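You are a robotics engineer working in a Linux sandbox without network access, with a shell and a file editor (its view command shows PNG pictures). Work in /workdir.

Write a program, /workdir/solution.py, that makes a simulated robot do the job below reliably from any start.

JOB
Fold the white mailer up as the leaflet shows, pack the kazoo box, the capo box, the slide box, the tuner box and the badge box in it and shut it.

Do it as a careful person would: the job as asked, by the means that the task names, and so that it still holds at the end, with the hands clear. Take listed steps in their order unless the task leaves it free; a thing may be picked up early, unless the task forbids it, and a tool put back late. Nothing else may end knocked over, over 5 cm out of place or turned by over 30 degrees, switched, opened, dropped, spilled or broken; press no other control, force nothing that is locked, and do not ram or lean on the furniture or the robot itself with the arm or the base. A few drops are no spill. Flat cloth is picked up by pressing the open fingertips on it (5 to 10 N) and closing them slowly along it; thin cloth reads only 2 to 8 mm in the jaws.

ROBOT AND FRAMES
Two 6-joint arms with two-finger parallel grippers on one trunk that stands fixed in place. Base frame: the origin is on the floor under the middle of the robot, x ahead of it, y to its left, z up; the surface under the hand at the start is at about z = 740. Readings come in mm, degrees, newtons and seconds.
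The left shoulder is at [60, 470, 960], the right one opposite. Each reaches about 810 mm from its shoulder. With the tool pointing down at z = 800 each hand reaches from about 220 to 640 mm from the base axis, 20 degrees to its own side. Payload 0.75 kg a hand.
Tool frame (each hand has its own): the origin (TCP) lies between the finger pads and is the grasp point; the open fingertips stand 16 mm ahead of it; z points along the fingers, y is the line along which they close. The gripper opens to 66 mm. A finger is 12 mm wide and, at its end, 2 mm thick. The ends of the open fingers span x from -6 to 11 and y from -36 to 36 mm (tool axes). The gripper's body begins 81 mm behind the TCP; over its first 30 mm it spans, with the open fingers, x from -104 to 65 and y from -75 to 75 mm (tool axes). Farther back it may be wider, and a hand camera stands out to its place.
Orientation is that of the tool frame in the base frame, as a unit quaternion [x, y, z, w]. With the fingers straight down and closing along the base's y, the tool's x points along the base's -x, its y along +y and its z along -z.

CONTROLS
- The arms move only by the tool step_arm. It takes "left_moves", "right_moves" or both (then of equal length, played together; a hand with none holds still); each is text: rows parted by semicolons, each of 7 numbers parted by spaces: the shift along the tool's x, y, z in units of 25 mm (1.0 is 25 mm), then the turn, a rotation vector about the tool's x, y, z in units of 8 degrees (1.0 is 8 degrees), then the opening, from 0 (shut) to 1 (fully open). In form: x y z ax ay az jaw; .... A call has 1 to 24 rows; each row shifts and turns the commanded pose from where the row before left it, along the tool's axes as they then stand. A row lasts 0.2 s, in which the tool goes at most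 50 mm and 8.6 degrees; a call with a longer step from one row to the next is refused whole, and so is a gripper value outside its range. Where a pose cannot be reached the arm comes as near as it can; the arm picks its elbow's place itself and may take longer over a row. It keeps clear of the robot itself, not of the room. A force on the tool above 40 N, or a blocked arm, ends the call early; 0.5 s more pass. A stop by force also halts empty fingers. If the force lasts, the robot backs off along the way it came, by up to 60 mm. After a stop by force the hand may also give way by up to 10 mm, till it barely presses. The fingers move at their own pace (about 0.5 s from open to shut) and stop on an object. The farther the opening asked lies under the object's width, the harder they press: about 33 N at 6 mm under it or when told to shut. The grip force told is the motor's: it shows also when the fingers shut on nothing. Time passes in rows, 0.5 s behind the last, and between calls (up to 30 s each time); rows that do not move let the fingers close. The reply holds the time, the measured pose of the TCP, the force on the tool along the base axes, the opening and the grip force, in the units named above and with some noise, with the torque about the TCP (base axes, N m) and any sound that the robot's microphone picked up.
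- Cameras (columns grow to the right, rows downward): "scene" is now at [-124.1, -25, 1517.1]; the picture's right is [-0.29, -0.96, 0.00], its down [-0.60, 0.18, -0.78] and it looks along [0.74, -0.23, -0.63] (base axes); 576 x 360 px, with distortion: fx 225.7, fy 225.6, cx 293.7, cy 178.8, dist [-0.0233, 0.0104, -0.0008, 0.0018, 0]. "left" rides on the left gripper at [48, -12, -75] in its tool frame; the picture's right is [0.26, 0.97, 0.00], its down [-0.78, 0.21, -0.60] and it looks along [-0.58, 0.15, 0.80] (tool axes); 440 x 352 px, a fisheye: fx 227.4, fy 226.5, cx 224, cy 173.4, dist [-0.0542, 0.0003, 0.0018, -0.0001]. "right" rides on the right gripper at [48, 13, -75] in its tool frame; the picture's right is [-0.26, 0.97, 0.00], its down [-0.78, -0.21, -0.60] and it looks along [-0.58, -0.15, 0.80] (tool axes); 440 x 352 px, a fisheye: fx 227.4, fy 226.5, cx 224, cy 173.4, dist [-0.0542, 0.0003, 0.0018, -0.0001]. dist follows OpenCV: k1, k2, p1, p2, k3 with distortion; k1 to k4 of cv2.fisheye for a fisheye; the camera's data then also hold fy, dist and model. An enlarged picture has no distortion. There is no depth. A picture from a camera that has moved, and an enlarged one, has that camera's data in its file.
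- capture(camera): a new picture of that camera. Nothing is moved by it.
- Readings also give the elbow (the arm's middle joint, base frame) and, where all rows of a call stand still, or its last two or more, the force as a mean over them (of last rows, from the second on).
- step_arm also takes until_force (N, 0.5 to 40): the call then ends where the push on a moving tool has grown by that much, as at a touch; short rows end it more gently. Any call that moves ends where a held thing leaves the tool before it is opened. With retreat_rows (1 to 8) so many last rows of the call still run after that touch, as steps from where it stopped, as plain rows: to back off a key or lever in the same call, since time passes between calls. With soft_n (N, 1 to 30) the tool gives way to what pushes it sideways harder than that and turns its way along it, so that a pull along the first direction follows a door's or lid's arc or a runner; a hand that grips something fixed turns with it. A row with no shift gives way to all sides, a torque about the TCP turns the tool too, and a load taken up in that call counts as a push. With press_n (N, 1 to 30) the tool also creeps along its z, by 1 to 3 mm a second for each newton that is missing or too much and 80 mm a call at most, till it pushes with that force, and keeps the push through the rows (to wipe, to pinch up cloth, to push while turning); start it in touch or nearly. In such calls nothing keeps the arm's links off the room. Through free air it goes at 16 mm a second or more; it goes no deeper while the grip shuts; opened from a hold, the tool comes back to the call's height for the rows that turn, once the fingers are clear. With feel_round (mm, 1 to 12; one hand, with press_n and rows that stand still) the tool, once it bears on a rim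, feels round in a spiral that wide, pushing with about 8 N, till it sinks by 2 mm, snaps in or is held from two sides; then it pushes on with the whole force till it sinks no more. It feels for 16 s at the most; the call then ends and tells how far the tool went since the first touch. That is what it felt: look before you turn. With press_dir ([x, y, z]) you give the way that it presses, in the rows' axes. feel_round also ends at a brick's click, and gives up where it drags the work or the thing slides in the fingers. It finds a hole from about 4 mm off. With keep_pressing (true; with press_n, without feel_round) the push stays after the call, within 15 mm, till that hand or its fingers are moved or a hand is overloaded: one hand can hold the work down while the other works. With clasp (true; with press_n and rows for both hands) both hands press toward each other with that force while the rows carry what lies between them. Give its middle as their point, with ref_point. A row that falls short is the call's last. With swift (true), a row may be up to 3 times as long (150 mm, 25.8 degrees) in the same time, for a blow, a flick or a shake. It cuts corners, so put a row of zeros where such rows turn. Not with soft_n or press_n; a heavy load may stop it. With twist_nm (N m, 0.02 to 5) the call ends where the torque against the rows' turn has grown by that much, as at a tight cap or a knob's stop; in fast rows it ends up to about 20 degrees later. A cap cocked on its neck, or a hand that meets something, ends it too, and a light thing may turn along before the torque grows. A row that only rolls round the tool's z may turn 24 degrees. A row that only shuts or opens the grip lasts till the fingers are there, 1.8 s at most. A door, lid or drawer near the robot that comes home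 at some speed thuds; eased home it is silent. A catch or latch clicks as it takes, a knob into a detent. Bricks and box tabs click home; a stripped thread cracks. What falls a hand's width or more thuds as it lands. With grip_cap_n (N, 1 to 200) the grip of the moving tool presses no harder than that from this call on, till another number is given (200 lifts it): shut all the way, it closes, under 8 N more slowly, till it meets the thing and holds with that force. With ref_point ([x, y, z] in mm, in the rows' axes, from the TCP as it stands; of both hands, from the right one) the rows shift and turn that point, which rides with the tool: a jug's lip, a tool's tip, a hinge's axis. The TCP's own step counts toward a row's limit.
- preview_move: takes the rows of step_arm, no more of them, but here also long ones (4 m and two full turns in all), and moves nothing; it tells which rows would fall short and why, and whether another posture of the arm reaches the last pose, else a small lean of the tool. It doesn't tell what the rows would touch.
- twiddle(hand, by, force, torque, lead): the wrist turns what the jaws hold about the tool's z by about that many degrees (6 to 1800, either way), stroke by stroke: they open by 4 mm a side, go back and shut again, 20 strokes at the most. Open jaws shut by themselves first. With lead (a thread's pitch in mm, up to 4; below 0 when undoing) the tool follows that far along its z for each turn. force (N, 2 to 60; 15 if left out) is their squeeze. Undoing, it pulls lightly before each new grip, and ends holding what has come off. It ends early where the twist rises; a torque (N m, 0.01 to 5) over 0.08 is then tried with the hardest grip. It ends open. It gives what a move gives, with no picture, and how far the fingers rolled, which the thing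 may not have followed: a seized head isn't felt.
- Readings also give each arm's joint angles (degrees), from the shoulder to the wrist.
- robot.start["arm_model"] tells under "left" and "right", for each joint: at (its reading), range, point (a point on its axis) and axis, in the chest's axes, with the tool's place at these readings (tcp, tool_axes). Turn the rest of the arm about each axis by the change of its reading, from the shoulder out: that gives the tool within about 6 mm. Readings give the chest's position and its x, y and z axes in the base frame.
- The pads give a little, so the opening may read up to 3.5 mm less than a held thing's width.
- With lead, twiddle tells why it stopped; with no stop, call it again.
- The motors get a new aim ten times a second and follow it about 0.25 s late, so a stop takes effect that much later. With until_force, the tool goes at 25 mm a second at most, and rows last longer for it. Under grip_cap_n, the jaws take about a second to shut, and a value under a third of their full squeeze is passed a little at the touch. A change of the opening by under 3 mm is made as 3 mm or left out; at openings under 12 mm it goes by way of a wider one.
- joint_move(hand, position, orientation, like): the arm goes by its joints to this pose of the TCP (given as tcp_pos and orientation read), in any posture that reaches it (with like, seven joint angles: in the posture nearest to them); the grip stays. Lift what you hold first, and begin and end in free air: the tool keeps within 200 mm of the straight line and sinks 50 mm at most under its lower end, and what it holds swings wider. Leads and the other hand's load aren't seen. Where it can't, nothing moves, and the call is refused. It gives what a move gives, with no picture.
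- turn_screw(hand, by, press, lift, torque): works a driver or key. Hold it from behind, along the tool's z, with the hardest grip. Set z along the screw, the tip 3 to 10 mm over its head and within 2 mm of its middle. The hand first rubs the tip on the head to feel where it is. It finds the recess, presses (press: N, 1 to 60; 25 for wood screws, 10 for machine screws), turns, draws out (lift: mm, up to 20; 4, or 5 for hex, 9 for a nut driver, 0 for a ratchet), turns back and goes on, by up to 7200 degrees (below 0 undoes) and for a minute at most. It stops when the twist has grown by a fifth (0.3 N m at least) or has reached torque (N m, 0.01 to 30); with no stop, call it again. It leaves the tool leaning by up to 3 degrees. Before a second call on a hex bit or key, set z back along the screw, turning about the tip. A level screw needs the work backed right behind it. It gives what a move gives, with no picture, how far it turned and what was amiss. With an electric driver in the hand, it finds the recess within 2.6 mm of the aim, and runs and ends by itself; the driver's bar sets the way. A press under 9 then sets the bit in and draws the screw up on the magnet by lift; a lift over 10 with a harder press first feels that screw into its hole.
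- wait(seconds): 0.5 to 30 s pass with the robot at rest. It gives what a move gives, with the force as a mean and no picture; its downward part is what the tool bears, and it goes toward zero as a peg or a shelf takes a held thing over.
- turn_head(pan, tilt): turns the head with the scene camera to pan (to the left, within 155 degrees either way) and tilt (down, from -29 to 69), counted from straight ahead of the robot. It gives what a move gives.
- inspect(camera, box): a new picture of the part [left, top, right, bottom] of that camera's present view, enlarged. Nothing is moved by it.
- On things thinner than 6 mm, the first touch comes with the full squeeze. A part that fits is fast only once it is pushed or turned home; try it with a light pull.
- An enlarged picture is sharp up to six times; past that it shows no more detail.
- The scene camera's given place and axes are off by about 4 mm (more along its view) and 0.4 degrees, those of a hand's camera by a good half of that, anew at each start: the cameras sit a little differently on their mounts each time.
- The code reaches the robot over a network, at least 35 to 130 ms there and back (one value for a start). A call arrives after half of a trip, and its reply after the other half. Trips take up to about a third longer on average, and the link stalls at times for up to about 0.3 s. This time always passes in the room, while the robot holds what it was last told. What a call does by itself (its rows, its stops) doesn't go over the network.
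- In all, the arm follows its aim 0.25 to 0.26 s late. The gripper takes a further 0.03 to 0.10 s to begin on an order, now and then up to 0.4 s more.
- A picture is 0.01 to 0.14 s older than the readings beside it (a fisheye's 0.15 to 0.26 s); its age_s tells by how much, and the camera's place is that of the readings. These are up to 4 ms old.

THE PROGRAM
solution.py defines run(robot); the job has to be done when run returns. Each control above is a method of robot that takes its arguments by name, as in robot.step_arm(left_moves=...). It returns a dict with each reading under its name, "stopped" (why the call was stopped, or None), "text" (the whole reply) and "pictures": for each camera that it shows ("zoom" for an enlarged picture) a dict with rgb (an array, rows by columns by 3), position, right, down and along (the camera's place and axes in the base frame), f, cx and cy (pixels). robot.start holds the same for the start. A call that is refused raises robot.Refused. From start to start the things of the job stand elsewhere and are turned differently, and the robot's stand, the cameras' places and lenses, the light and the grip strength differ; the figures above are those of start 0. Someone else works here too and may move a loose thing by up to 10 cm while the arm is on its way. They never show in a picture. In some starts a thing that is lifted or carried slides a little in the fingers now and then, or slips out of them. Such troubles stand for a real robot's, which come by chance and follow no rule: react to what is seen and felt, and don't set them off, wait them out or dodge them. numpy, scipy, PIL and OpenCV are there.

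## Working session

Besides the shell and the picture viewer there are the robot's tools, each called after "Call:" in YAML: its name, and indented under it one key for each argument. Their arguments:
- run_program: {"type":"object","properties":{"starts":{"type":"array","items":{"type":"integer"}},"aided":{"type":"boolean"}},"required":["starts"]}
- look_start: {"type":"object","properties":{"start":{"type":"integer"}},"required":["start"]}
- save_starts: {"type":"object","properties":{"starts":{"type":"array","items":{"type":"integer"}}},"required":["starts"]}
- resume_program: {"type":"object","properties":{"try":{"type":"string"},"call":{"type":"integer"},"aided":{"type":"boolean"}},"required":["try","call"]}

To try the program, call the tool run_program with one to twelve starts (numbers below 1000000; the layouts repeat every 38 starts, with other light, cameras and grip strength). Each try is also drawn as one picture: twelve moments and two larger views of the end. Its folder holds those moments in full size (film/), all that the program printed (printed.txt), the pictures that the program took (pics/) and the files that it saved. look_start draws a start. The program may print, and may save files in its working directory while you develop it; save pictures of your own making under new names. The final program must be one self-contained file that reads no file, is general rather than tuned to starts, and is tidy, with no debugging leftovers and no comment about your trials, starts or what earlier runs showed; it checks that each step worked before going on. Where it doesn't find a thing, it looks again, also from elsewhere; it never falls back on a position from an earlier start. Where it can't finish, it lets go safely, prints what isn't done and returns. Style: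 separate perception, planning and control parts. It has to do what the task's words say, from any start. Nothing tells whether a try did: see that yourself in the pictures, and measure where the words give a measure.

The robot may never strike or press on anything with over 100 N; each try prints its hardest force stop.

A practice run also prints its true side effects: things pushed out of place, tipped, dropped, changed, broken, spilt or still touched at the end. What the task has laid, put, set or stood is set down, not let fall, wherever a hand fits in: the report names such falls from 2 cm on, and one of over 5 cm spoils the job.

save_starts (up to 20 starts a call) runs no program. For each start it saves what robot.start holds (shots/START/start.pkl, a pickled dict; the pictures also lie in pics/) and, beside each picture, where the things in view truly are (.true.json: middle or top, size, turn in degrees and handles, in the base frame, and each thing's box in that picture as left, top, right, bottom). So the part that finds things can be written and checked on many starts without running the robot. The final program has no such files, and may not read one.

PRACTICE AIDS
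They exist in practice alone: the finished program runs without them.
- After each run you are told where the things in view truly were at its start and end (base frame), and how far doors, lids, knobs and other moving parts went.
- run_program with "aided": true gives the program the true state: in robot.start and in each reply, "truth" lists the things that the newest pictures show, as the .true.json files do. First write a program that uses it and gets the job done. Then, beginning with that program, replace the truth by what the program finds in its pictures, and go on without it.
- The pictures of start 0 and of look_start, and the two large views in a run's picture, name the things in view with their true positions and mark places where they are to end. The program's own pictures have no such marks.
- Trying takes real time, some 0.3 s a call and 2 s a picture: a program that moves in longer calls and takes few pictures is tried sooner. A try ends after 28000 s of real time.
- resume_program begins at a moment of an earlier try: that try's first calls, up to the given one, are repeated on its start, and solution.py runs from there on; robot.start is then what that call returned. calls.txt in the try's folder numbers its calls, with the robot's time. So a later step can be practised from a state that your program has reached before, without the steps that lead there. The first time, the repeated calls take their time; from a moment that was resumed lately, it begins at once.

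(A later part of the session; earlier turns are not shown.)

```bash
cd /workdir; cat runs/071_start24/notes.txt | cut -c1-170 | head -120
```

```text
pack_next @900 t=1543
  box 901 kazoo box [552.  205.6 260. ] 749.0 
  box 902 capo box [481.  221.6 253. ] 749.0 
  box 903 slide box [410.  238.6 262. ] 749.0 
  box 904 tuner box [345.  299.6 254. ] 749.0 
  box 905 badge box [325.  213.6 261. ] 749.0 
  pick kazoo box left lean 0 to [415.  50. 270.] relay
  box 907 kazoo box [552.  205.6 260. ] 749.0 
pack_next @919 t=1570
  box 920 kazoo box [417.   50.6 270. ] 740.0 
  pick kazoo box right lean 12 to [ 473.1 -150.4  271.7] tray
  box 924 kazoo box [417.   50.6 270. ] 740.0 
  look 932 (405,-147,181.6) FW=90 wt=80 iw=99 bw=30 fl=67 nw=89 nwg=87 nfe=90 nbe=88 fw=89 fwg=93 ffe=90 fbe=89 
  look 942 (413,-146,181.3)  
  box 944 kazoo box [ 478.  -148.4  272. ] 743.0 
pack_next @944 t=1610
  box 945 capo box [481.  221.6 253. ] 749.0 
  pick capo box left lean 0 to [315.  25. 240.] relay
  box 948 capo box [481.  221.6 253. ] 749.0 
pack_next @961 t=1637
  box 962 capo box [317.   26.6 240. ] 740.0 
  pick capo box right lean 0 to [ 417.7 -178.3  271.3] tray
  box 965 capo box [317.   26.6 240. ] 740.0 
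  look 973 (413,-146,181.5)  
  look 982 (413,-146,181.3)  
  box 984 capo box [ 418.  -178.4  271. ] 743.0 
pack_next @984 t=1673
  box 985 slide box [410.  238.6 262. ] 749.0 
  pick slide box left lean 0 to [315.  50. 270.] relay
  box 987 slide box [410.  238.6 262. ] 749.0 
pack_next @1000 t=1698
  box 1001 slide box [317.   48.6 270. ] 740.0 
  pick slide box right lean 0 to [ 351.9 -185.9  271.3] tray
  box 1005 slide box [317.   48.6 270. ] 740.0 
  look 1013 (413,-146,181.5)  
  look 1023 (412,-146,181.6)  
  box 1025 slide box [ 350.  -184.4  271. ] 743.0 
pack_next @1025 t=1740
  box 1026 tuner box [345.  299.6 254. ] 749.0 
  pick tuner box left lean 0 to [315. 100. 240.] relay
  box 1028 tuner box [345.  299.6 254. ] 749.0 
pack_next @1041 t=1766
  box 1042 tuner box [318.   97.6 240. ] 740.0 
  pick tuner box right lean 12 to [ 349.1 -116.1  181.6] tray
  box 1047 tuner box [318.   97.6 240. ] 740.0 
  look 1055 (412,-146,181.7)  
  look 1064 (412,-146,181.6)  
  box 1066 tuner box [ 354.  -119.4  182. ] 743.0 
pack_next @1066 t=1806
  box 1067 badge box [325.  213.6 261. ] 749.0 
  pick badge box left lean 0 to [315.  50. 270.] relay
  box 1070 badge box [325.  213.6 261. ] 749.0 
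pack_next @1082 t=1832
  box 1083 badge box [317.   48.6 270. ] 740.0 
  pick badge box right lean 0 to [ 415.  -108.3   91.6] tray
  box 1087 badge box [317.   48.6 270. ] 740.0 
  look 1096 (412,-146,181.6)  
  look 1105 (412,-146,181.6)  
  box 1107 kazoo box [ 478.  -148.4  272. ] 743.0 
  box 1108 capo box [ 417.  -179.4  271. ] 743.0 
  box 1109 slide box [ 350.  -189.4  273. ] 743.0 
  box 1110 tuner box [ 354.  -119.4  182. ] 743.0 
  box 1111 badge box [ 416.  -110.4   92. ] 743.0 
close_lid @1111 t=1877
  look 1117 (412,-146,181.6)  
    1120 at [ 409. -149.] yaw 182 tilt 0 l=-1 fl=67 nbe=88 l [  21. -110.   32.] F[ 5. -6.  4.] r [ -1. 380. 208.] F[ 5. -5.  1.]
    1124 at [ 409. -149.] yaw 182 tilt 0 fl=67 nbe=88 fbe=89 l [ 19. -98.  30.] F[ 5. -8.  3.] r [ -1. 380. 208.] F[ 5. -4.  0.]
    1126 at [ 409. -150.] yaw 182 tilt 0 l=-1 fl=67 fwg=93 l [ 19. -97.  30.] F[ 4. -7.  4.] r [ -5. 332. 111.] F[-4.  5. -2.]
    1128 at [ 409. -150.] yaw 182 tilt 0 l=-1 fl=67 nwg=87 fwg=93 l [ 19. -97.  30.] F[ 3. -6.  4.] r [ -6. 277.  93.] F[-6.  2. -1.]
    1132 at [ 409. -150.] yaw 182 tilt 0 l=1 fl=67 nwg=87 fwg=93 l [ 18. -97.  30.] F[ 3. -5.  2.] r [ -1. 233. 137.] F[-7.  4. -5.]
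    1134 at [ 409. -150.] yaw 182 tilt 0 l=4 fl=67 nwg=87 fwg=93 l [ 18. -97.  30.] F[ 3. -3.  2.] r [ -2. 173. 178.] F[-7.  3. -4.]
    1136 at [ 409. -150.] yaw 182 tilt 0 l=6 fl=67 nwg=87 fwg=93 l [ 18. -97.  30.] F[ 1. -4.  2.] r [ -1. 111. 172.] F[-4.  2. -5.]
    1139 at [ 409. -150.] yaw 182 tilt 0 bw=90 l=17 fbe=90 nwg=87 fwg=93 l [ 18. -97.  29.] F[ 2. -3.  2.] r [ -6.  77. 115.] F[ 2.  4. -4.]
    1141 at [ 409. -150.] yaw 182 tilt 0 bw=90 l=26 fbe=90 nwg=87 fwg=93 l [ 18. -97.  29.] F[ 2. -3.  2.] r [ -6.  69. 108.] F[ 3.  3. -4.]
    1144 at [ 410. -150.] yaw 182 tilt 0 bw=90 l=50 nbe=90 fbe=90 fwg=93 l [ 18. -97.  29.] F[ 2. -4.  1.] r [-5. 50. 93.] F[8. 7. 3.]
    1147 at [ 411. -150.] yaw 183 tilt 0 bw=90 l=67 fl=67 nwg=87 fwg=93 l [ 18. -97.  28.] F[ 1. -3.  2.] r [-4.  7. 94.] F[8. 8. 0.]
  look 1149 (414,-147,182.7) bw=90 l=66 nbe=90 
tuck_flap @1150 t=1922
    1152 at [ 411. -150.] yaw 183 tilt 0 bw=90 l=66 fl=67 nwg=87 fwg=93 l [  18. -138.   84.] F[ 1. -0. -4.] r [-1.  6. 96.] F[-6. -3. -3.]
    1154 at [ 411. -150.] yaw 183 tilt 0 bw=90 l=65 fl=67 nwg=87 fwg=93 l [  17. -119.  128.] F[-1.  1. -3.] r [-1.  6. 96.] F[-4. -2. -4.]
    1158 at [ 411. -150.] yaw 183 tilt 0 bw=90 l=65 fl=74 nwg=87 fwg=93 l [ 20. -86. 107.] F[ 5. -8.  3.] r [-1.  7. 97.] F[-4. -2. -3.]
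    1161 at [ 411. -150.] yaw 183 tilt 0 bw=85 l=71 fl=105 nwg=87 fwg=93 l [ 17. -71. 100.] F[  5. -11.   4.] r [-1.  7. 97.] F[-4. -0. -2.]
    1164 at [ 410. -156.] yaw 183 tilt 0 bw=87 l=81 fl=96 nwg=88 fwg=92 l [ 21. -75.  75.] F[-1. -1.  3.] r [-0.  1. 78.] F[7. 6. 3.]
    1166 at [ 410. -156.] yaw 183 tilt 0 bw=87 l=85 fl=92 nwg=88 fwg=92 l [ 24. -78.  66.] F[-2.  2.  2.] r [-1. -4. 69.] F[3. 4. 5.]
    1168 at [ 410. -156.] yaw 183 tilt 0 bw=87 l=86 fl=92 nwg=88 fwg=92 l [  21. -142.   96.] F[-6.  8. -4.] r [-1. -4. 69.] F[4. 4. 3.]
    1170 at [ 410. -156.] yaw 183 tilt 0 bw=89 l=93 fl=87 nwg=88 fwg=92 l [  21. -143.   97.] F[-5.  6. -4.] r [-1. -6. 53.] F[-7. -5. -2.]
    1172 at [ 410. -156.] yaw 183 tilt 0 bw=89 l=93 fl=87 nwg=88 fwg=92 l [  21. -143.   97.] F[-4.  5. -3.] r [ 1. -4. 63.] F[ 1.  1. -4.]
    1174 at [ 410. -156.] yaw 183 tilt 0 bw=89 l=93 fl=87 nwg=88 fwg=92 l [  21. -144.   97.] F[-3.  4. -3.] r [  2.  -7. 134.] F[ 1.  1. -5.]
    1176 at [ 410. -156.] yaw 183 tilt 0 bw=89 l=93 fl=87 nwg=88 fwg=92 l [ -44. -394.  230.] F[-8.  4.  0.] r [  2.  -8. 135.] F[-0.  1. -5.]
    1178 at [ 410. -156.] yaw 183 tilt 0 bw=89 l=93 fl=87 nwg=88 fwg=92 l [  95. -693.  306.] F[-7. -2.  2.] r [  1.  -8. 136.] F[-2.  0. -5.]
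    1180 at [ 410. -156.] yaw 183 tilt 0 bw=89 l=93 nbe=91 fbe=91 nwg=88 fwg=92 l [  96. -694.  305.] F[-6. -1.  2.] r [-18. 156. 225.] F[-10.  -4.   1.]
    1182 at [ 410. -156.] yaw 183 tilt 0 bw=89 l=93 nbe=91 fbe=91 nwg=88 fwg=92 l [  97. -694.  305.] F[-5. -1.  1.] r [ 41. 301. 284.] F[-8.  1.  2.]
    1184 at [ 410. -156.] yaw 183 tilt 0 bw=89 nbe=91 l [  97. -694.  305.] F[-4. -0.  1.] r [151. 386. 315.] F[-6.  2.  4.]
  look 1185 (413,-153,183.0) bw=89 l=93 fl=87 
let_go @1188 t=1960
end 1188 cpu 10
```

```bash
cd /workdir; wc src/*.py; ls runs | tail -20; ls tools
```

```text
   147    618   4488 src/a_geometry.py
   133    855   6409 src/b_arms.py
   153    912   7002 src/c_mailer.py
   306   1889  15534 src/d1_pictures.py
    10     58    448 src/d2_tracking.py
   125    745   6264 src/e1_room.py
   360   2283  16911 src/e2_strokes.py
   195   1197   9798 src/e3_stations.py
    82    580   5052 src/e4_packing.py
   162    802   7921 src/f_control.py
   128    653   6551 src/g1_job.py
   283   1162  13176 src/g2_folding.py
    92    402   4266 src/g3_packing.py
    76    307   3173 src/g4_run.py
   138   1040   8400 src/z_dev.py
    39    317   2441 src/zz_exp.py
  2429  13820 117834 total
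060_start11
060_start21
060_start24
060_start6
061_start24
062_start21
062_start24
062_start6
063_start0
063_start21
063_start24
063_start7
064_start7
065_start7
066_start7
067_start7
068_start7
069_start24
070_start24
071_start24
S.py
build.py
cal1.py
cal2.py
cal3.py
col.py
dd.sh
dry.py
dry2.py
ed.py
fake.py
fr2.py
fr3.py
fr4.py
fr5.py
geo.py
lib0.py
mksv.py
mont.py
o1.txt
o2.txt
plot.py
rect.py
sh.py
stiff.py
summ.py
sv.pkl
t1.py
t10.py
t11.py
t12.py
t2.py
t3.py
t4.py
t5.py
t6.py
t7.py
t8.py
t9.py
top.py
```

```bash
cd /workdir; cat src/a_geometry.py src/c_mailer.py src/d1_pictures.py src/d2_tracking.py
```

```text
"""Fold a roll-end mailer from its flat blank, pack five small boxes in it and shut it.

The file has five parts: models (geometry, arms, mailer), perception, planning, control and the job.
Units are millimetres, degrees and newtons. A pose is a 4 x 4 matrix; most functions also take stacks.
"""
import contextlib
import itertools
import re
from dataclasses import dataclass, field

import cv2
import numpy as np
from scipy import ndimage
from scipy.spatial import cKDTree
from scipy.spatial.transform import Rotation

TABLE = 740.0
LEFT, RIGHT = 'left', 'right'
X, Y, Z = np.eye(3)


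class Setback(Exception):
    """A step went wrong in a way that a fresh look and another attempt may mend."""


class GiveUp(Exception):
    """The job cannot be carried on."""


# ======================================================================================================
# Models: geometry
# ======================================================================================================

def sind(angle):
    return np.sin(np.radians(angle))


def cosd(angle):
    return np.cos(np.radians(angle))


def atand(y, x):
    return np.degrees(np.arctan2(y, x))


def wrap(angle, period=360):
    return (angle + period / 2) % period - period / 2


def norm(v):
    return np.linalg.norm(v, axis=-1)


def unit(v):
    v = np.asarray(v, float)
    return v / (norm(v)[..., None] + 1e-12)


def span(first, last, step):
    """Evenly spaced values from first to last, at most step apart."""
    return np.linspace(first, last, int(np.ceil(abs(last - first) / step - 1e-9)) + 1)


def grid(*axes):
    """All combinations of the given values, one per row."""
    return np.stack(np.meshgrid(*axes, indexing='ij'), -1).reshape(-1, len(axes)).astype(float)


def spin(axis, angle):
    """Rotation matrices about the x (0), y (1) or z (2) axis."""
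    i, j = (axis + 1) % 3, (axis + 2) % 3
    R = np.zeros(np.shape(angle) + (3, 3))
    R[..., axis, axis] = 1
    R[..., i, i] = R[..., j, j] = cosd(angle)
    R[..., j, i] = sind(angle)
    R[..., i, j] = -R[..., j, i]
    return R


def turn(vector):
    return Rotation.from_rotvec(vector, degrees=True).as_matrix()


def turn_vector(pose):
    return Rotation.from_matrix(pose[..., :3, :3]).as_rotvec(degrees=True)


def frame(R=np.eye(3), p=(0, 0, 0)):
    p = np.asarray(p, float)
    T = np.zeros(np.broadcast_shapes(R.shape[:-2], p.shape[:-1]) + (4, 4))
    T[..., :3, :3], T[..., :3, 3], T[..., 3, 3] = R, p, 1
    return T


def shift(x=0.0, y=0.0, z=0.0):
    return frame(p=(x, y, z))


def nudge(six):
    """The pose of a small shift (first three numbers) and rotation vector (last three)."""
    return frame(turn(six[..., 3:6]), six[..., :3])


def lying(place, z=TABLE):
    """The pose of a thing that lies level at place = (x, y, yaw)."""
    place = np.asarray(place, float)
    return frame(spin(2, place[..., 2]), place * [1, 1, 0] + Z * z)


def place_of(pose):
    return np.array([*pose[:2, 3], atand(pose[1, 0], pose[0, 0]) % 360])


def inverse(T):
    R = np.swapaxes(T[..., :3, :3], -1, -2)
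    return frame(R, -(R @ T[..., :3, 3:])[..., 0])


def apply(T, points):
    points = np.asarray(points, float)
    if points.ndim == 1:
        return T[..., :3, :3] @ points + T[..., :3, 3]
    return points @ np.swapaxes(T[..., :3, :3], -1, -2) + T[..., None, :3, 3]


def glide(start, goals, step, angle=6.0):
    """Poses along straight lines from start through the goals, with bounded shifts and turns."""
    poses = []
    for goal in goals:
        move, twist = goal[:3, 3] - start[:3, 3], turn_vector(inverse(start) @ goal)
        count = int(max(norm(move) / step, norm(twist) / angle)) + 1
        parts = np.arange(1, count + 1)[:, None] / count
        poses += list(frame(start[:3, :3] @ turn(parts * twist), start[:3, 3] + parts * move))
        start = goal
    return np.array(poses)


def robust_fit(residuals, spread, softness, start=None, rounds=4):
    """Parameters, a priori zero give or take spread, that explain the residuals in spite of outliers."""
    spread = np.asarray(spread, float)
    x = np.zeros(len(spread)) if start is None else np.array(start, float)
    for _ in range(rounds):
        e = residuals(x)
        J = np.stack([(residuals(x + d) - e) / 0.01 for d in np.eye(len(x)) * 0.01], 1)
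        weight = 1 / (softness ** 2 + e ** 2) / 4
        x -= np.linalg.solve(J.T @ (J * weight[:, None]) + np.diag(spread ** -2), J.T @ (e * weight) + x / spread ** 2)
    return x
# ======================================================================================================
# Models: the mailer and the things to pack
# ======================================================================================================
# The mailer's frame lies under the middle of its base; y runs from the front wall to the lid, and the
# "near" side wall is at +x. Panels are described where they lie in the flat blank.

CARD = 3.0
SIDE_X, EAR_Y, WING_X = 106.5, 88.2, 101.0
FRONT_Y, TOP_Y, INNER_Y, BACK_Y, LID_Y, FLAP_Y = -91.7, -144.7, -151.5, 91.6, 144.6, 317.6
SIDE_LENGTH, WING_LENGTH, FLAP_LENGTH, ROLL_LENGTH = 52.3, 45.0, 46.0, 58.0
SIDES = {'near': 1, 'far': -1}
TABS = 2


@dataclass
class Panel:
    parent: str
    hinge: tuple            # a point on the hinge
    outward: tuple          # from the parent into this panel
    outline: list


def mirrored(half):
    return half + [(-x, y) for x, y in half[::-1]]


def make_panels():
    panels = {
        'base': Panel('', (0, 0), (0, 0), mirrored([(SIDE_X, FRONT_Y), (SIDE_X, BACK_Y)])),
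        'front wall': Panel('base', (0, FRONT_Y), (0, -1), mirrored([(SIDE_X, FRONT_Y), (SIDE_X, TOP_Y)])),
        'wall top': Panel('front wall', (0, TOP_Y), (0, -1), mirrored([(102.8, TOP_Y), (102.8, INNER_Y)])),
        'inner wall': Panel('wall top', (0, INNER_Y), (0, -1), mirrored(
            [(102.6, INNER_Y), (99.7, -202.5), (76.2, -202.5), (73.3, -205.5), (43, -205.5), (40.3, -202.5)])),
        'back wall': Panel('base', (0, BACK_Y), (0, 1), mirrored([(106, BACK_Y), (106, LID_Y)])),
        'lid': Panel('back wall', (0, LID_Y), (0, 1), mirrored([(WING_X, LID_Y), (WING_X, FLAP_Y)])),
        'flap': Panel('lid', (0, FLAP_Y), (0, 1), mirrored([(96.6, FLAP_Y), (85, FLAP_Y + FLAP_LENGTH)]))}
    wall = [(SIDE_X, -EAR_Y), (SIDE_X + SIDE_LENGTH, -EAR_Y), (SIDE_X + SIDE_LENGTH, EAR_Y), (SIDE_X, EAR_Y)]
    ear = [(109.7, EAR_Y), (156.8, EAR_Y), (156.8, 128), (146.5, 147.8), (109.7, 147.8)]
    wing = [(WING_X, 151.5), (110, 153.5), (118, 159), (128, 169), (138, 184), (146, 201), (146, 294.5), (WING_X, 312.5)]
    for side, s in SIDES.items():
        panels[f'{side} wall'] = Panel('base', (s * SIDE_X, 0), (s, 0), [(s * x, y) for x, y in wall])
        panels[f'{side} wing'] = Panel('lid', (s * WING_X, 245), (s, 0), [(s * x, y) for x, y in wing])
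        for end, e in (('front', -1), ('back', 1)):
            panels[f'{side} {end} ear'] = Panel(f'{side} wall', (s * 133, e * EAR_Y), (0, e),
                                                [(s * x, e * y) for x, y in ear])
    return panels


PANELS = make_panels()
BLANK_OUTLINE = mirrored([
    (40.3, -202.5), (43, -205.5), (73.3, -205.5), (76.2, -202.5), (99.7, -202.5), (102.8, -146), (107, -146),
    (109.7, -147.8), (146.5, -147.8), (156.8, -128), (156.8, -88.7), (158.8, -88.7), (158.8, 88.7), (156.8, 88.7),
    (156.8, 128), (146.5, 147.8), (109.7, 147.8), (106, 145.5), (102.5, 145.5), (102.5, 151.5), (110, 153.5),
    (118, 159), (128, 169), (138, 184), (146, 201), (146, 294.5), (102.5, 312), (102.5, 318.5), (96.3, 319.5),
    (85, 363.5)])


def rim_samples(outline, step, shortest=12):
    """Points along the longer edges of a polygon in the plane z = 0, and the outward normals there."""
    corners = np.array(outline, float)
    sense = np.sign(cv2.contourArea(corners.astype(np.float32), oriented=True))
    points, normals = [], []
    for a, b in zip(corners, np.roll(corners, -1, 0)):
        length, along = norm(b - a), unit(b - a)
        if length >= shortest:
            for s in span(3, length - 3, step):
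                points.append([*(a + along * s), 0])
                normals.append([sense * along[1], -sense * along[0], 0])
    return np.array(points).reshape(-1, 3), np.array(normals).reshape(-1, 3)


def folded(name, angles):
    """Takes a panel's flat coordinates to the mailer's frame, with the hinges at the given angles."""
    panel = PANELS[name]
    if not panel.parent:
        return np.eye(4)
    (ox, oy), pivot, angle = panel.outward, np.array([*panel.hinge, CARD / 2]), angles.get(name, 0.0)
    R = spin(0, oy * angle) if oy else spin(1, -ox * angle)
    return folded(panel.parent, angles) @ frame(R, pivot - R @ pivot)


def hinge_frame(name):
    """A frame under a hinge of the flat blank: x points inward, y along the hinge and z up."""
    inward = -np.array([*PANELS[name].outward, 0.0])
    return frame(np.stack([inward, np.cross(Z, inward), Z], 1), [*PANELS[name].hinge, 0])


def face_samples(outline, step=14):
    corners = np.array(outline, np.float32)
    inside = [p for p in grid(*[span(low, high, step) for low, high in zip(corners.min(0), corners.max(0))])
              if cv2.pointPolygonTest(corners, tuple(p), True) > -1]
    return np.c_[np.vstack([corners, inside]), np.full(len(corners) + len(inside), CARD / 2)]


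FACE_SAMPLES = {name: face_samples(panel.outline) for name, panel in PANELS.items()}


def shell(angles, rims_only=False):
    """Points all over the card, or along the panels' rims alone, in the mailer's frame."""
    return np.vstack([apply(folded(name, angles), rim_samples(panel.outline, 45, 6)[0] if rims_only
                            else FACE_SAMPLES[name]) for name, panel in PANELS.items()])


@dataclass
class Mailer:
    place: np.ndarray       # x, y, yaw
    angles: dict = field(default_factory=lambda: {name: 0.0 for name in PANELS if name != 'base'})

    @property
    def pose(self):
        return lying(self.place)

    def bend(self, name):
        """A hinge's angle; the two hinges that flank the narrow top of the front wall count as one."""
        return self.angles[name] + (self.angles['inner wall'] if name == 'wall top' else 0)


def rest_angle(overbend):
    """The angle to which a hinge springs back."""
    return 0.56 * (overbend - 14)


@dataclass
class Item:
    name: str
    size: tuple
    hue: float              # degrees on the colour circle
    slot: tuple             # where it goes in the mailer, its long side along y


ITEMS = [Item('kazoo box', (100, 28, 22), 25, (-68, 5)), Item('capo box', (80, 40, 20), 175, (-4, 32)),
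         Item('slide box', (66, 26, 24), 265, (62, 38)), Item('tuner box', (46, 40, 22), 357, (62, -32)),
         Item('badge box', (42, 42, 18), 340, (-4, -38))]


@dataclass
class Box:
    """An item as it lies: the pose of the middle of its underside, and its length, width and height."""
    item: Item
    pose: np.ndarray
    size: np.ndarray

    def skin(self):
        return apply(self.pose, grid(*[span(-s / 2, s / 2, 7) for s in self.size[:2]], span(0, self.size[2], 12)))

    def distance_from(self, other):
        """How far its corners lie from those of another."""
        mine, theirs = (apply(box.pose, grid((-0.5, 0.5), (-0.5, 0.5), [0]) * box.size)[:, :2] for box in (self, other))
        return norm(mine[:, None] - theirs).min(1).max()


BOARD_HEIGHT = 9.0
LEAFLET_FACE = np.array([(-210, -96, 0), (210, -96, 0), (210, 45, 265), (-210, 45, 265.0)])
# ======================================================================================================
# Perception: pictures
# ======================================================================================================

def stated_pose(picture):
    u, _, v = np.linalg.svd(np.array([picture['right'], picture['down'], picture['along']]).T)
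    return frame(u @ v, picture['position'])


def sample(image, pixels):
    """Bilinear samples of an image at any array of (column, row) places."""
    flat = np.asarray(pixels, np.float32).reshape(-1, 2)
    padded = np.vstack([flat, np.zeros((-len(flat) % 1024, 2), np.float32)]).reshape(-1, 1024, 2)
    values = cv2.remap(image, padded, None, cv2.INTER_LINEAR, borderMode=cv2.BORDER_REPLICATE)
    return values.reshape((-1,) + image.shape[2:])[:len(flat)].reshape(pixels.shape[:-1] + image.shape[2:])


class Shot:
    """A picture with its lens and the best known pose of its camera."""

    def __init__(self, picture, correction=np.eye(4)):
        self.picture = picture
        self.rgb = picture['rgb'].astype(np.float32)
        self.pose = stated_pose(picture) @ correction
        self.size = np.array(self.rgb.shape[1::-1])

    def project(self, points, pose=None):
        """Pixels of points, as seen from the camera's pose or from other poses."""
        lens = self.picture
        x, y, z = np.moveaxis(apply(inverse(self.pose if pose is None else pose), points), -1, 0)
        if lens.get('model') == 'fisheye':
            r = np.hypot(x, y) + 1e-9
            angle = np.arctan2(r, z)
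            scale = angle * np.polyval([*lens['dist'][3::-1], 1], angle ** 2) / r
            a, b = x * scale, y * scale
        else:
            a, b = x / np.maximum(z, 1), y / np.maximum(z, 1)
            if lens.get('model') == 'radial':
                k1, k2, p1, p2, k3 = lens['dist']
                r2 = a * a + b * b
                scale = np.polyval([k3, k2, k1, 1], r2)
                a, b = (a * scale + 2 * p1 * a * b + p2 * (r2 + 2 * a * a),
                        b * scale + 2 * p2 * a * b + p1 * (r2 + 2 * b * b))
        return np.stack([lens['f'] * a + lens['cx'], lens.get('fy', lens['f']) * b + lens['cy']], -1)

    def holds(self, pixels, border=3):
        return ((pixels > border) & (pixels < self.size - 1 - border)).all(-1)

    def cross_directions(self, points, tangents, pose=None):
        """Pixels of points on edges, and the unit normals of those edges in the picture."""
        pixels = self.project(points, pose)
        along = unit(self.project(points + tangents, pose) - pixels)
        return pixels, along[..., ::-1] * [1, -1]


class EdgeMap:
    """How clearly a picture shows an edge of a given direction at each pixel, from 0 to 1."""
    DIRECTIONS = 12

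    def __init__(self, shot, faint=0.02):
        self.shot = shot
        logarithm = cv2.GaussianBlur(np.log(shot.rgb + 25), (0, 0), 0.7)
        gx, gy = (cv2.Sobel(logarithm, cv2.CV_32F, *order, scale=1 / 8) for order in ((1, 0), (0, 1)))
        channels = []
        for angle in np.arange(self.DIRECTIONS) * 180 / self.DIRECTIONS:
            c, s = float(cosd(angle)), float(sind(angle))
            kernel = cv2.warpAffine(np.pad(np.ones((7, 1), np.float32) / 7, ((0, 0), (3, 3))),
                                    cv2.getRotationMatrix2D((3, 3), -angle, 1), (7, 7))
            across, along = (norm(cv2.filter2D(g, -1, kernel)) / 3 ** 0.5 for g in (gx * c + gy * s, gy * c - gx * s))
            strength = np.maximum(across - 1.5 * along, 0)
            channels.append(strength ** 2 / (strength ** 2 + faint ** 2))
        self.layers = {0: np.stack(channels, -1)}

    def layer(self, slack):
        """The map with every edge smeared over slack pixels."""
        if slack not in self.layers:
            disc = cv2.getStructuringElement(cv2.MORPH_ELLIPSE, (2 * (slack // 2) + 1,) * 2)
            self.layers[slack] = cv2.GaussianBlur(cv2.dilate(self.layers[0], disc), (0, 0), slack / 2)
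        return self.layers[slack]

    def evidence(self, points, tangents, slack=0):
        pixels, normals = self.shot.cross_directions(points, tangents)
        direction = np.rint(atand(normals[..., 1], normals[..., 0]) * self.DIRECTIONS / 180).astype(int)
        u, v = np.moveaxis(np.rint(np.clip(pixels, 0, self.shot.size - 1)).astype(int), -1, 0)
        return self.layer(slack)[v, u, direction % self.DIRECTIONS] * self.shot.holds(pixels, 1)


def in_batches(function, rows, size=2000):
    return np.concatenate([function(rows[i:i + size]) for i in range(0, len(rows), size)])


# ======================================================================================================
# Perception: the flat blank, which also serves to calibrate the cameras and arms
# ======================================================================================================

BLANK_RIM, BLANK_NORMALS = rim_samples(BLANK_OUTLINE, 6, 14)
CELL = 5.0
MAP_X, MAP_Y = np.arange(0, 1200, CELL), np.arange(-1100, 700, CELL)


def top_view(shot, z=TABLE):
    """The picture spread out over the map of the table; black where it does not reach."""
    pixels = shot.project(grid(MAP_X, MAP_Y, [z])).reshape(len(MAP_X), len(MAP_Y), 2)
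    smooth = cv2.GaussianBlur(shot.rgb, (0, 0), shot.picture['f'] / 600)
    return sample(smooth, pixels) * shot.holds(pixels, 1)[..., None]


def map_cells(points):
    """Row and column of points in the map of the table."""
    return (np.asarray(points)[..., :2] - [MAP_X[0], MAP_Y[0]]) / CELL


def map_mask(polygon):
    mask = np.zeros((len(MAP_X), len(MAP_Y)), np.uint8)
    return cv2.fillPoly(mask, [np.rint(map_cells(polygon)[:, ::-1]).astype(np.int32)], 1) > 0


def find_blank(shot):
    """The rough place of the flat blank, and how well its shape fits there (1 is perfect)."""
    paleness = top_view(shot).min(2)
    white = np.percentile(paleness[:160, 40:260], 96)
    votes = np.clip((paleness / white - 0.7) * 6, -1, 1).astype(np.float32)
    votes[paleness < 0.25 * white] = -0.3
    reach, best = 80, (-1, None)
    votes = np.pad(votes, reach, constant_values=-0.3)
    for yaw in range(0, 360, 3):
        corners = np.array(BLANK_OUTLINE) @ spin(2, yaw)[:2, :2].T / CELL + reach
        shape = cv2.fillPoly(np.zeros((2 * reach + 1,) * 2, np.float32), [np.rint(corners[:, ::-1]).astype(np.int32)], 1)
        inner, halo = cv2.erode(shape, np.ones((9, 9))), cv2.dilate(shape, np.ones((9, 9))) - shape
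        template = (shape / shape.sum() + (shape - inner) / (shape - inner).sum() - 2 * halo / halo.sum()) / 4
        _, fit, _, (column, row) = cv2.minMaxLoc(cv2.matchTemplate(votes, template, cv2.TM_CCORR))
        if fit > best[0]:
            best = fit, np.array([MAP_X[row], MAP_Y[column], yaw])
    return best[1], best[0]


@dataclass
class Sighting:
    """Points of the blank's rim, and the lines in a picture on which they were seen."""
    shot: Shot
    points: np.ndarray
    pixels: np.ndarray
    normals: np.ndarray

    def misfit(self, camera, bloom=0.0):
        return ((self.shot.project(self.points, camera) - self.pixels) * self.normals).sum(1) + bloom


def trace_blank(shot, camera, blank, reach):
    """Looks up to reach pixels to either side of the expected rim for the step from white to the table."""
    points, outward = apply(blank, BLANK_RIM + Z * CARD), BLANK_NORMALS @ blank[:3, :3].T
    pixels, normals = shot.cross_directions(points, np.cross(outward, Z), camera)
    normals *= np.sign(((shot.project(points + outward, camera) - pixels) * normals).sum(1))[:, None]
    steps = np.arange(-reach - 3, reach + 3.01, 0.5)
    colours = sample(shot.rgb, pixels[:, None] + normals[:, None] * steps[:, None])
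    pale, white = colours.min(2), np.percentile(shot.rgb.min(2), 97)
    drop = (pale[:, :-12] + pale[:, 2:-10] + pale[:, 4:-8] - pale[:, 8:-4] - pale[:, 10:-2] - pale[:, 12:]) / 3
    merit = np.minimum(drop, 2.5 * (pale[:, 5:-7] - pale[:, 7:-5])) * (1 - 0.3 * np.abs(steps[6:-6]) / reach)
    merit *= (pale[:, 1:-11] > 0.6 * white) & (colours[:, 11:-1].max(2) > 0.26 * white)
    best = merit.argmax(1)
    profile = np.take_along_axis(pale, best[:, None] + np.arange(1, 12), 1)
    whiteness = (profile[:, 1:-1] - profile[:, -1:]) / (profile[:, :1] - profile[:, -1:] + 1e-3)
    offset = steps[best + 6] + (np.clip(whiteness, 0, 1).sum(1) - 4.5) / 2
    ahead = unit(apply(inverse(camera), points))[:, 2] > 0.55
    keep = (merit.max(1) > 0.15 * white) & shot.holds(pixels, 5) & ahead
    return Sighting(shot, points[keep], (pixels + normals * offset[:, None])[keep], normals[keep])


def aim_at_blank(shot, camera, blank):
    """The turn of the camera about itself at which the blank's rim parts white from darker best."""
    poses = camera @ frame(turn(grid(span(-10, 10, 1), span(-10, 10, 1), span(-6, 6, 3))))
    rim, outward = apply(blank, BLANK_RIM[::2] + Z * CARD), BLANK_NORMALS[::2] @ blank[:3, :3].T
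    pale = cv2.GaussianBlur(shot.rgb.min(2), (0, 0), 2)
    pale = np.maximum(pale, 0.45 * np.percentile(pale, 97))
    inside, outside = shot.project(rim - 6 * outward, poses), shot.project(rim + 6 * outward, poses)
    return poses[((sample(pale, inside) - sample(pale, outside)) * shot.holds(outside)).sum(1).argmax()]


def fit_camera(shot, camera, blank, reaches):
    """The camera's pose from the blank's rim, and the share of the rim's points that agree with it."""
    for reach in reaches:
        sighting = trace_blank(shot, camera, blank, reach)
        if len(sighting.points) < 20:
            return camera, 0.0
        x = robust_fit(lambda x: sighting.misfit(camera @ nudge(x), x[6]), [10] * 3 + [2] * 3 + [0.3], 0.12 * reach)
        camera = camera @ nudge(x)
    return camera, float(np.sum(np.abs(sighting.misfit(camera, x[6])) < 0.8)) / len(BLANK_RIM)


def level_scene_camera(shot, place):
    """The blank's exact place, and the correction of the scene camera's pose that lays it on the table."""
    camera, share = fit_camera(shot, shot.pose, lying(place), (16, 10, 6, 4, 3))
    sighting = trace_blank(shot, camera, lying(place), 3)

    def residuals(x):
        return sighting.misfit(lying(place) @ inverse(lying(place + x[6:9])) @ shot.pose @ nudge(x), x[9])

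    x = np.zeros(10)
    for softness in (30, 3, 0.5):
        x = robust_fit(residuals, [3, 3, 5, 0.5, 0.5, 0.5, 100, 100, 30, 0.5], softness, x)
    return place + x[6:9], nudge(x), share


class ArmCalibration:
    """Finds an arm's joint offsets from what its hand camera sees of the flat blank."""
    SPREAD = [3] * 6 + [5] * 3 + [2.5] * 3 + [0.4] * 3 + [0.4]

    def __init__(self, hand, blank):
        self.hand, self.blank = hand, blank
        self.x = np.zeros(len(self.SPREAD))     # joint offsets, displacement, the camera's seat, bloom
        self.views, self.sightings = [], []

    @property
    def kinematics(self):
        return Kinematics(self.hand, self.x[:6].copy(), self.x[6:9].copy())

    def camera(self, x, q, mount):
        return Kinematics(self.hand, x[:6], x[6:9]).pose(q) @ mount @ nudge(x[9:15])

    def add(self, shot, q, mount):
        """Takes in a picture, if the blank is found in it."""
        camera = aim_at_blank(shot, self.camera(self.x, q, mount), self.blank)
        camera, share = fit_camera(shot, camera, self.blank, (16, 10, 6, 4, 3, 3))
        sighting = trace_blank(shot, camera, self.blank, 3)
        if share > 0.2 and share * len(BLANK_RIM) > 0.8 * len(sighting.points):
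            self.views.append((q, mount))
            self.sightings.append(sighting)
            self.solve((20, 4, 1))

    def residuals(self, x):
        return np.concatenate([s.misfit(self.camera(x, *view), x[15]) for s, view in zip(self.sightings, self.views)])

    def solve(self, softnesses):
        for softness in softnesses:
            self.x = robust_fit(self.residuals, self.SPREAD, softness, self.x, 2)

    def error(self):
        """The typical misfit in pixels."""
        return float(np.median(np.abs(self.residuals(self.x)))) if self.views else np.inf


# ======================================================================================================
# Perception: the table and what else stands on it
# ======================================================================================================

TABLE_DEPTH, HIDDEN_BY_TRUNK = 790.0, 245.0


@dataclass
class Survey:
    table: np.ndarray       # masks over the map
    clutter: np.ndarray
    board: np.ndarray
    leaflet: np.ndarray     # place


def wire_samples(corners, step):
    """Points and tangents along a line through the corners."""
    corners = np.array(corners, float)
    pieces = [(a + unit(b - a) * s, unit(b - a)) for a, b in zip(corners, corners[1:])
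              for s in span(step / 3, norm(b - a) - step / 3, step)]
    return np.array([p for p, _ in pieces]), np.array([t for _, t in pieces])


def find_leaflet(shot):
    """The place at which the frame of the standing leaflet best meets edges, with a pale face within."""
    face = LEAFLET_FACE
    points, tangents = wire_samples([*face, face[0]], 30)
    inner = face.mean(0) + 0.85 * (points[::2] - face.mean(0))
    edges, colours = EdgeMap(shot, 0.04), cv2.GaussianBlur(shot.rgb, (0, 0), 2)
    pale = np.clip((2 * colours.min(2) - colours.max(2)) / 90, 0, 1)

    def merit(places, slack):
        poses = lying(places)
        rim = edges.evidence(apply(poses, points), apply(frame(poses[:, :3, :3]), tangents), slack)
        return rim.mean(1) + sample(pale, shot.project(apply(poses, inner))).mean(1)

    places = grid(span(520, 1100, 14), span(-550, 350, 14), span(-126, -54, 6))
    seeds = places[np.argsort(-in_batches(lambda p: merit(p, 6), places))[:40]]
    for step, slack in ((5, 3), (2, 0)):
        places = (seeds[:, None] + grid(*[span(-2, 2, 1)] * 3) * [step, step, step / 3]).reshape(-1, 3)
        seeds = places[np.argsort(-in_batches(lambda p: merit(p, slack), places))[:40]]
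    return seeds[0]


def survey_table(shot, blank):
    """Where the green table lies, and where things other than the blank take up room on it."""
    red, green, blue = np.moveaxis(top_view(shot) + 8, 2, 0)
    felt = ndimage.binary_opening((green > 1.045 * np.maximum(red, blue)) & (green > 55), iterations=3)
    labels, count = ndimage.label(felt)
    areas = ndimage.sum(felt, labels, range(1, count + 1))
    felt = np.isin(labels, 1 + np.flatnonzero(areas > 0.08 * areas.max()))
    (near, far), (right, left) = (axis[felt.sum(1 - i) > 3][[0, -1]] for i, axis in enumerate((MAP_X, MAP_Y)))
    if near < HIDDEN_BY_TRUNK:
        near = np.clip(far - TABLE_DEPTH, 150, near)
    table = map_mask([(near, right), (far, right), (far, left), (near, left)])
    coloured = (red > 1.3 * blue) & (red > 1.06 * green) | (blue > 1.22 * red) & (blue > green)
    card = ndimage.binary_dilation(map_mask(apply(blank, np.c_[BLANK_OUTLINE, np.zeros(len(BLANK_OUTLINE))])))
    clutter = ndimage.binary_opening(coloured & table & ~card, iterations=2)
    clutter = ndimage.binary_fill_holes(ndimage.binary_closing(clutter, iterations=5))
    wood = clutter & (red > 1.3 * blue) & (red < 1.42 * green) & (green > 1.15 * blue)
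    labels, count = ndimage.label(ndimage.binary_opening(wood))
    patch = labels == 1 + np.argmax(ndimage.sum(wood, labels, range(1, count + 1)))
    corners = cv2.boxPoints(cv2.minAreaRect(np.argwhere(patch).astype(np.int32)))
    board = map_mask(corners * CELL + [MAP_X[0], MAP_Y[0]])
    return Survey(table, clutter & ~ndimage.binary_dilation(board, iterations=2), board, find_leaflet(shot))
@dataclass
class Doubt:
    """How far the mailer may be from what is expected of it."""
    slack: float = 2.0
    former: dict = field(default_factory=dict)      # angles of worked hinges before the action
    vague: bool = False

    def note(self, mailer, angles, slack, vague):
        self.slack, self.vague = max(self.slack, slack), self.vague or vague
        self.former = {**{name: mailer.angles[name] for name in angles}, **self.former}
```

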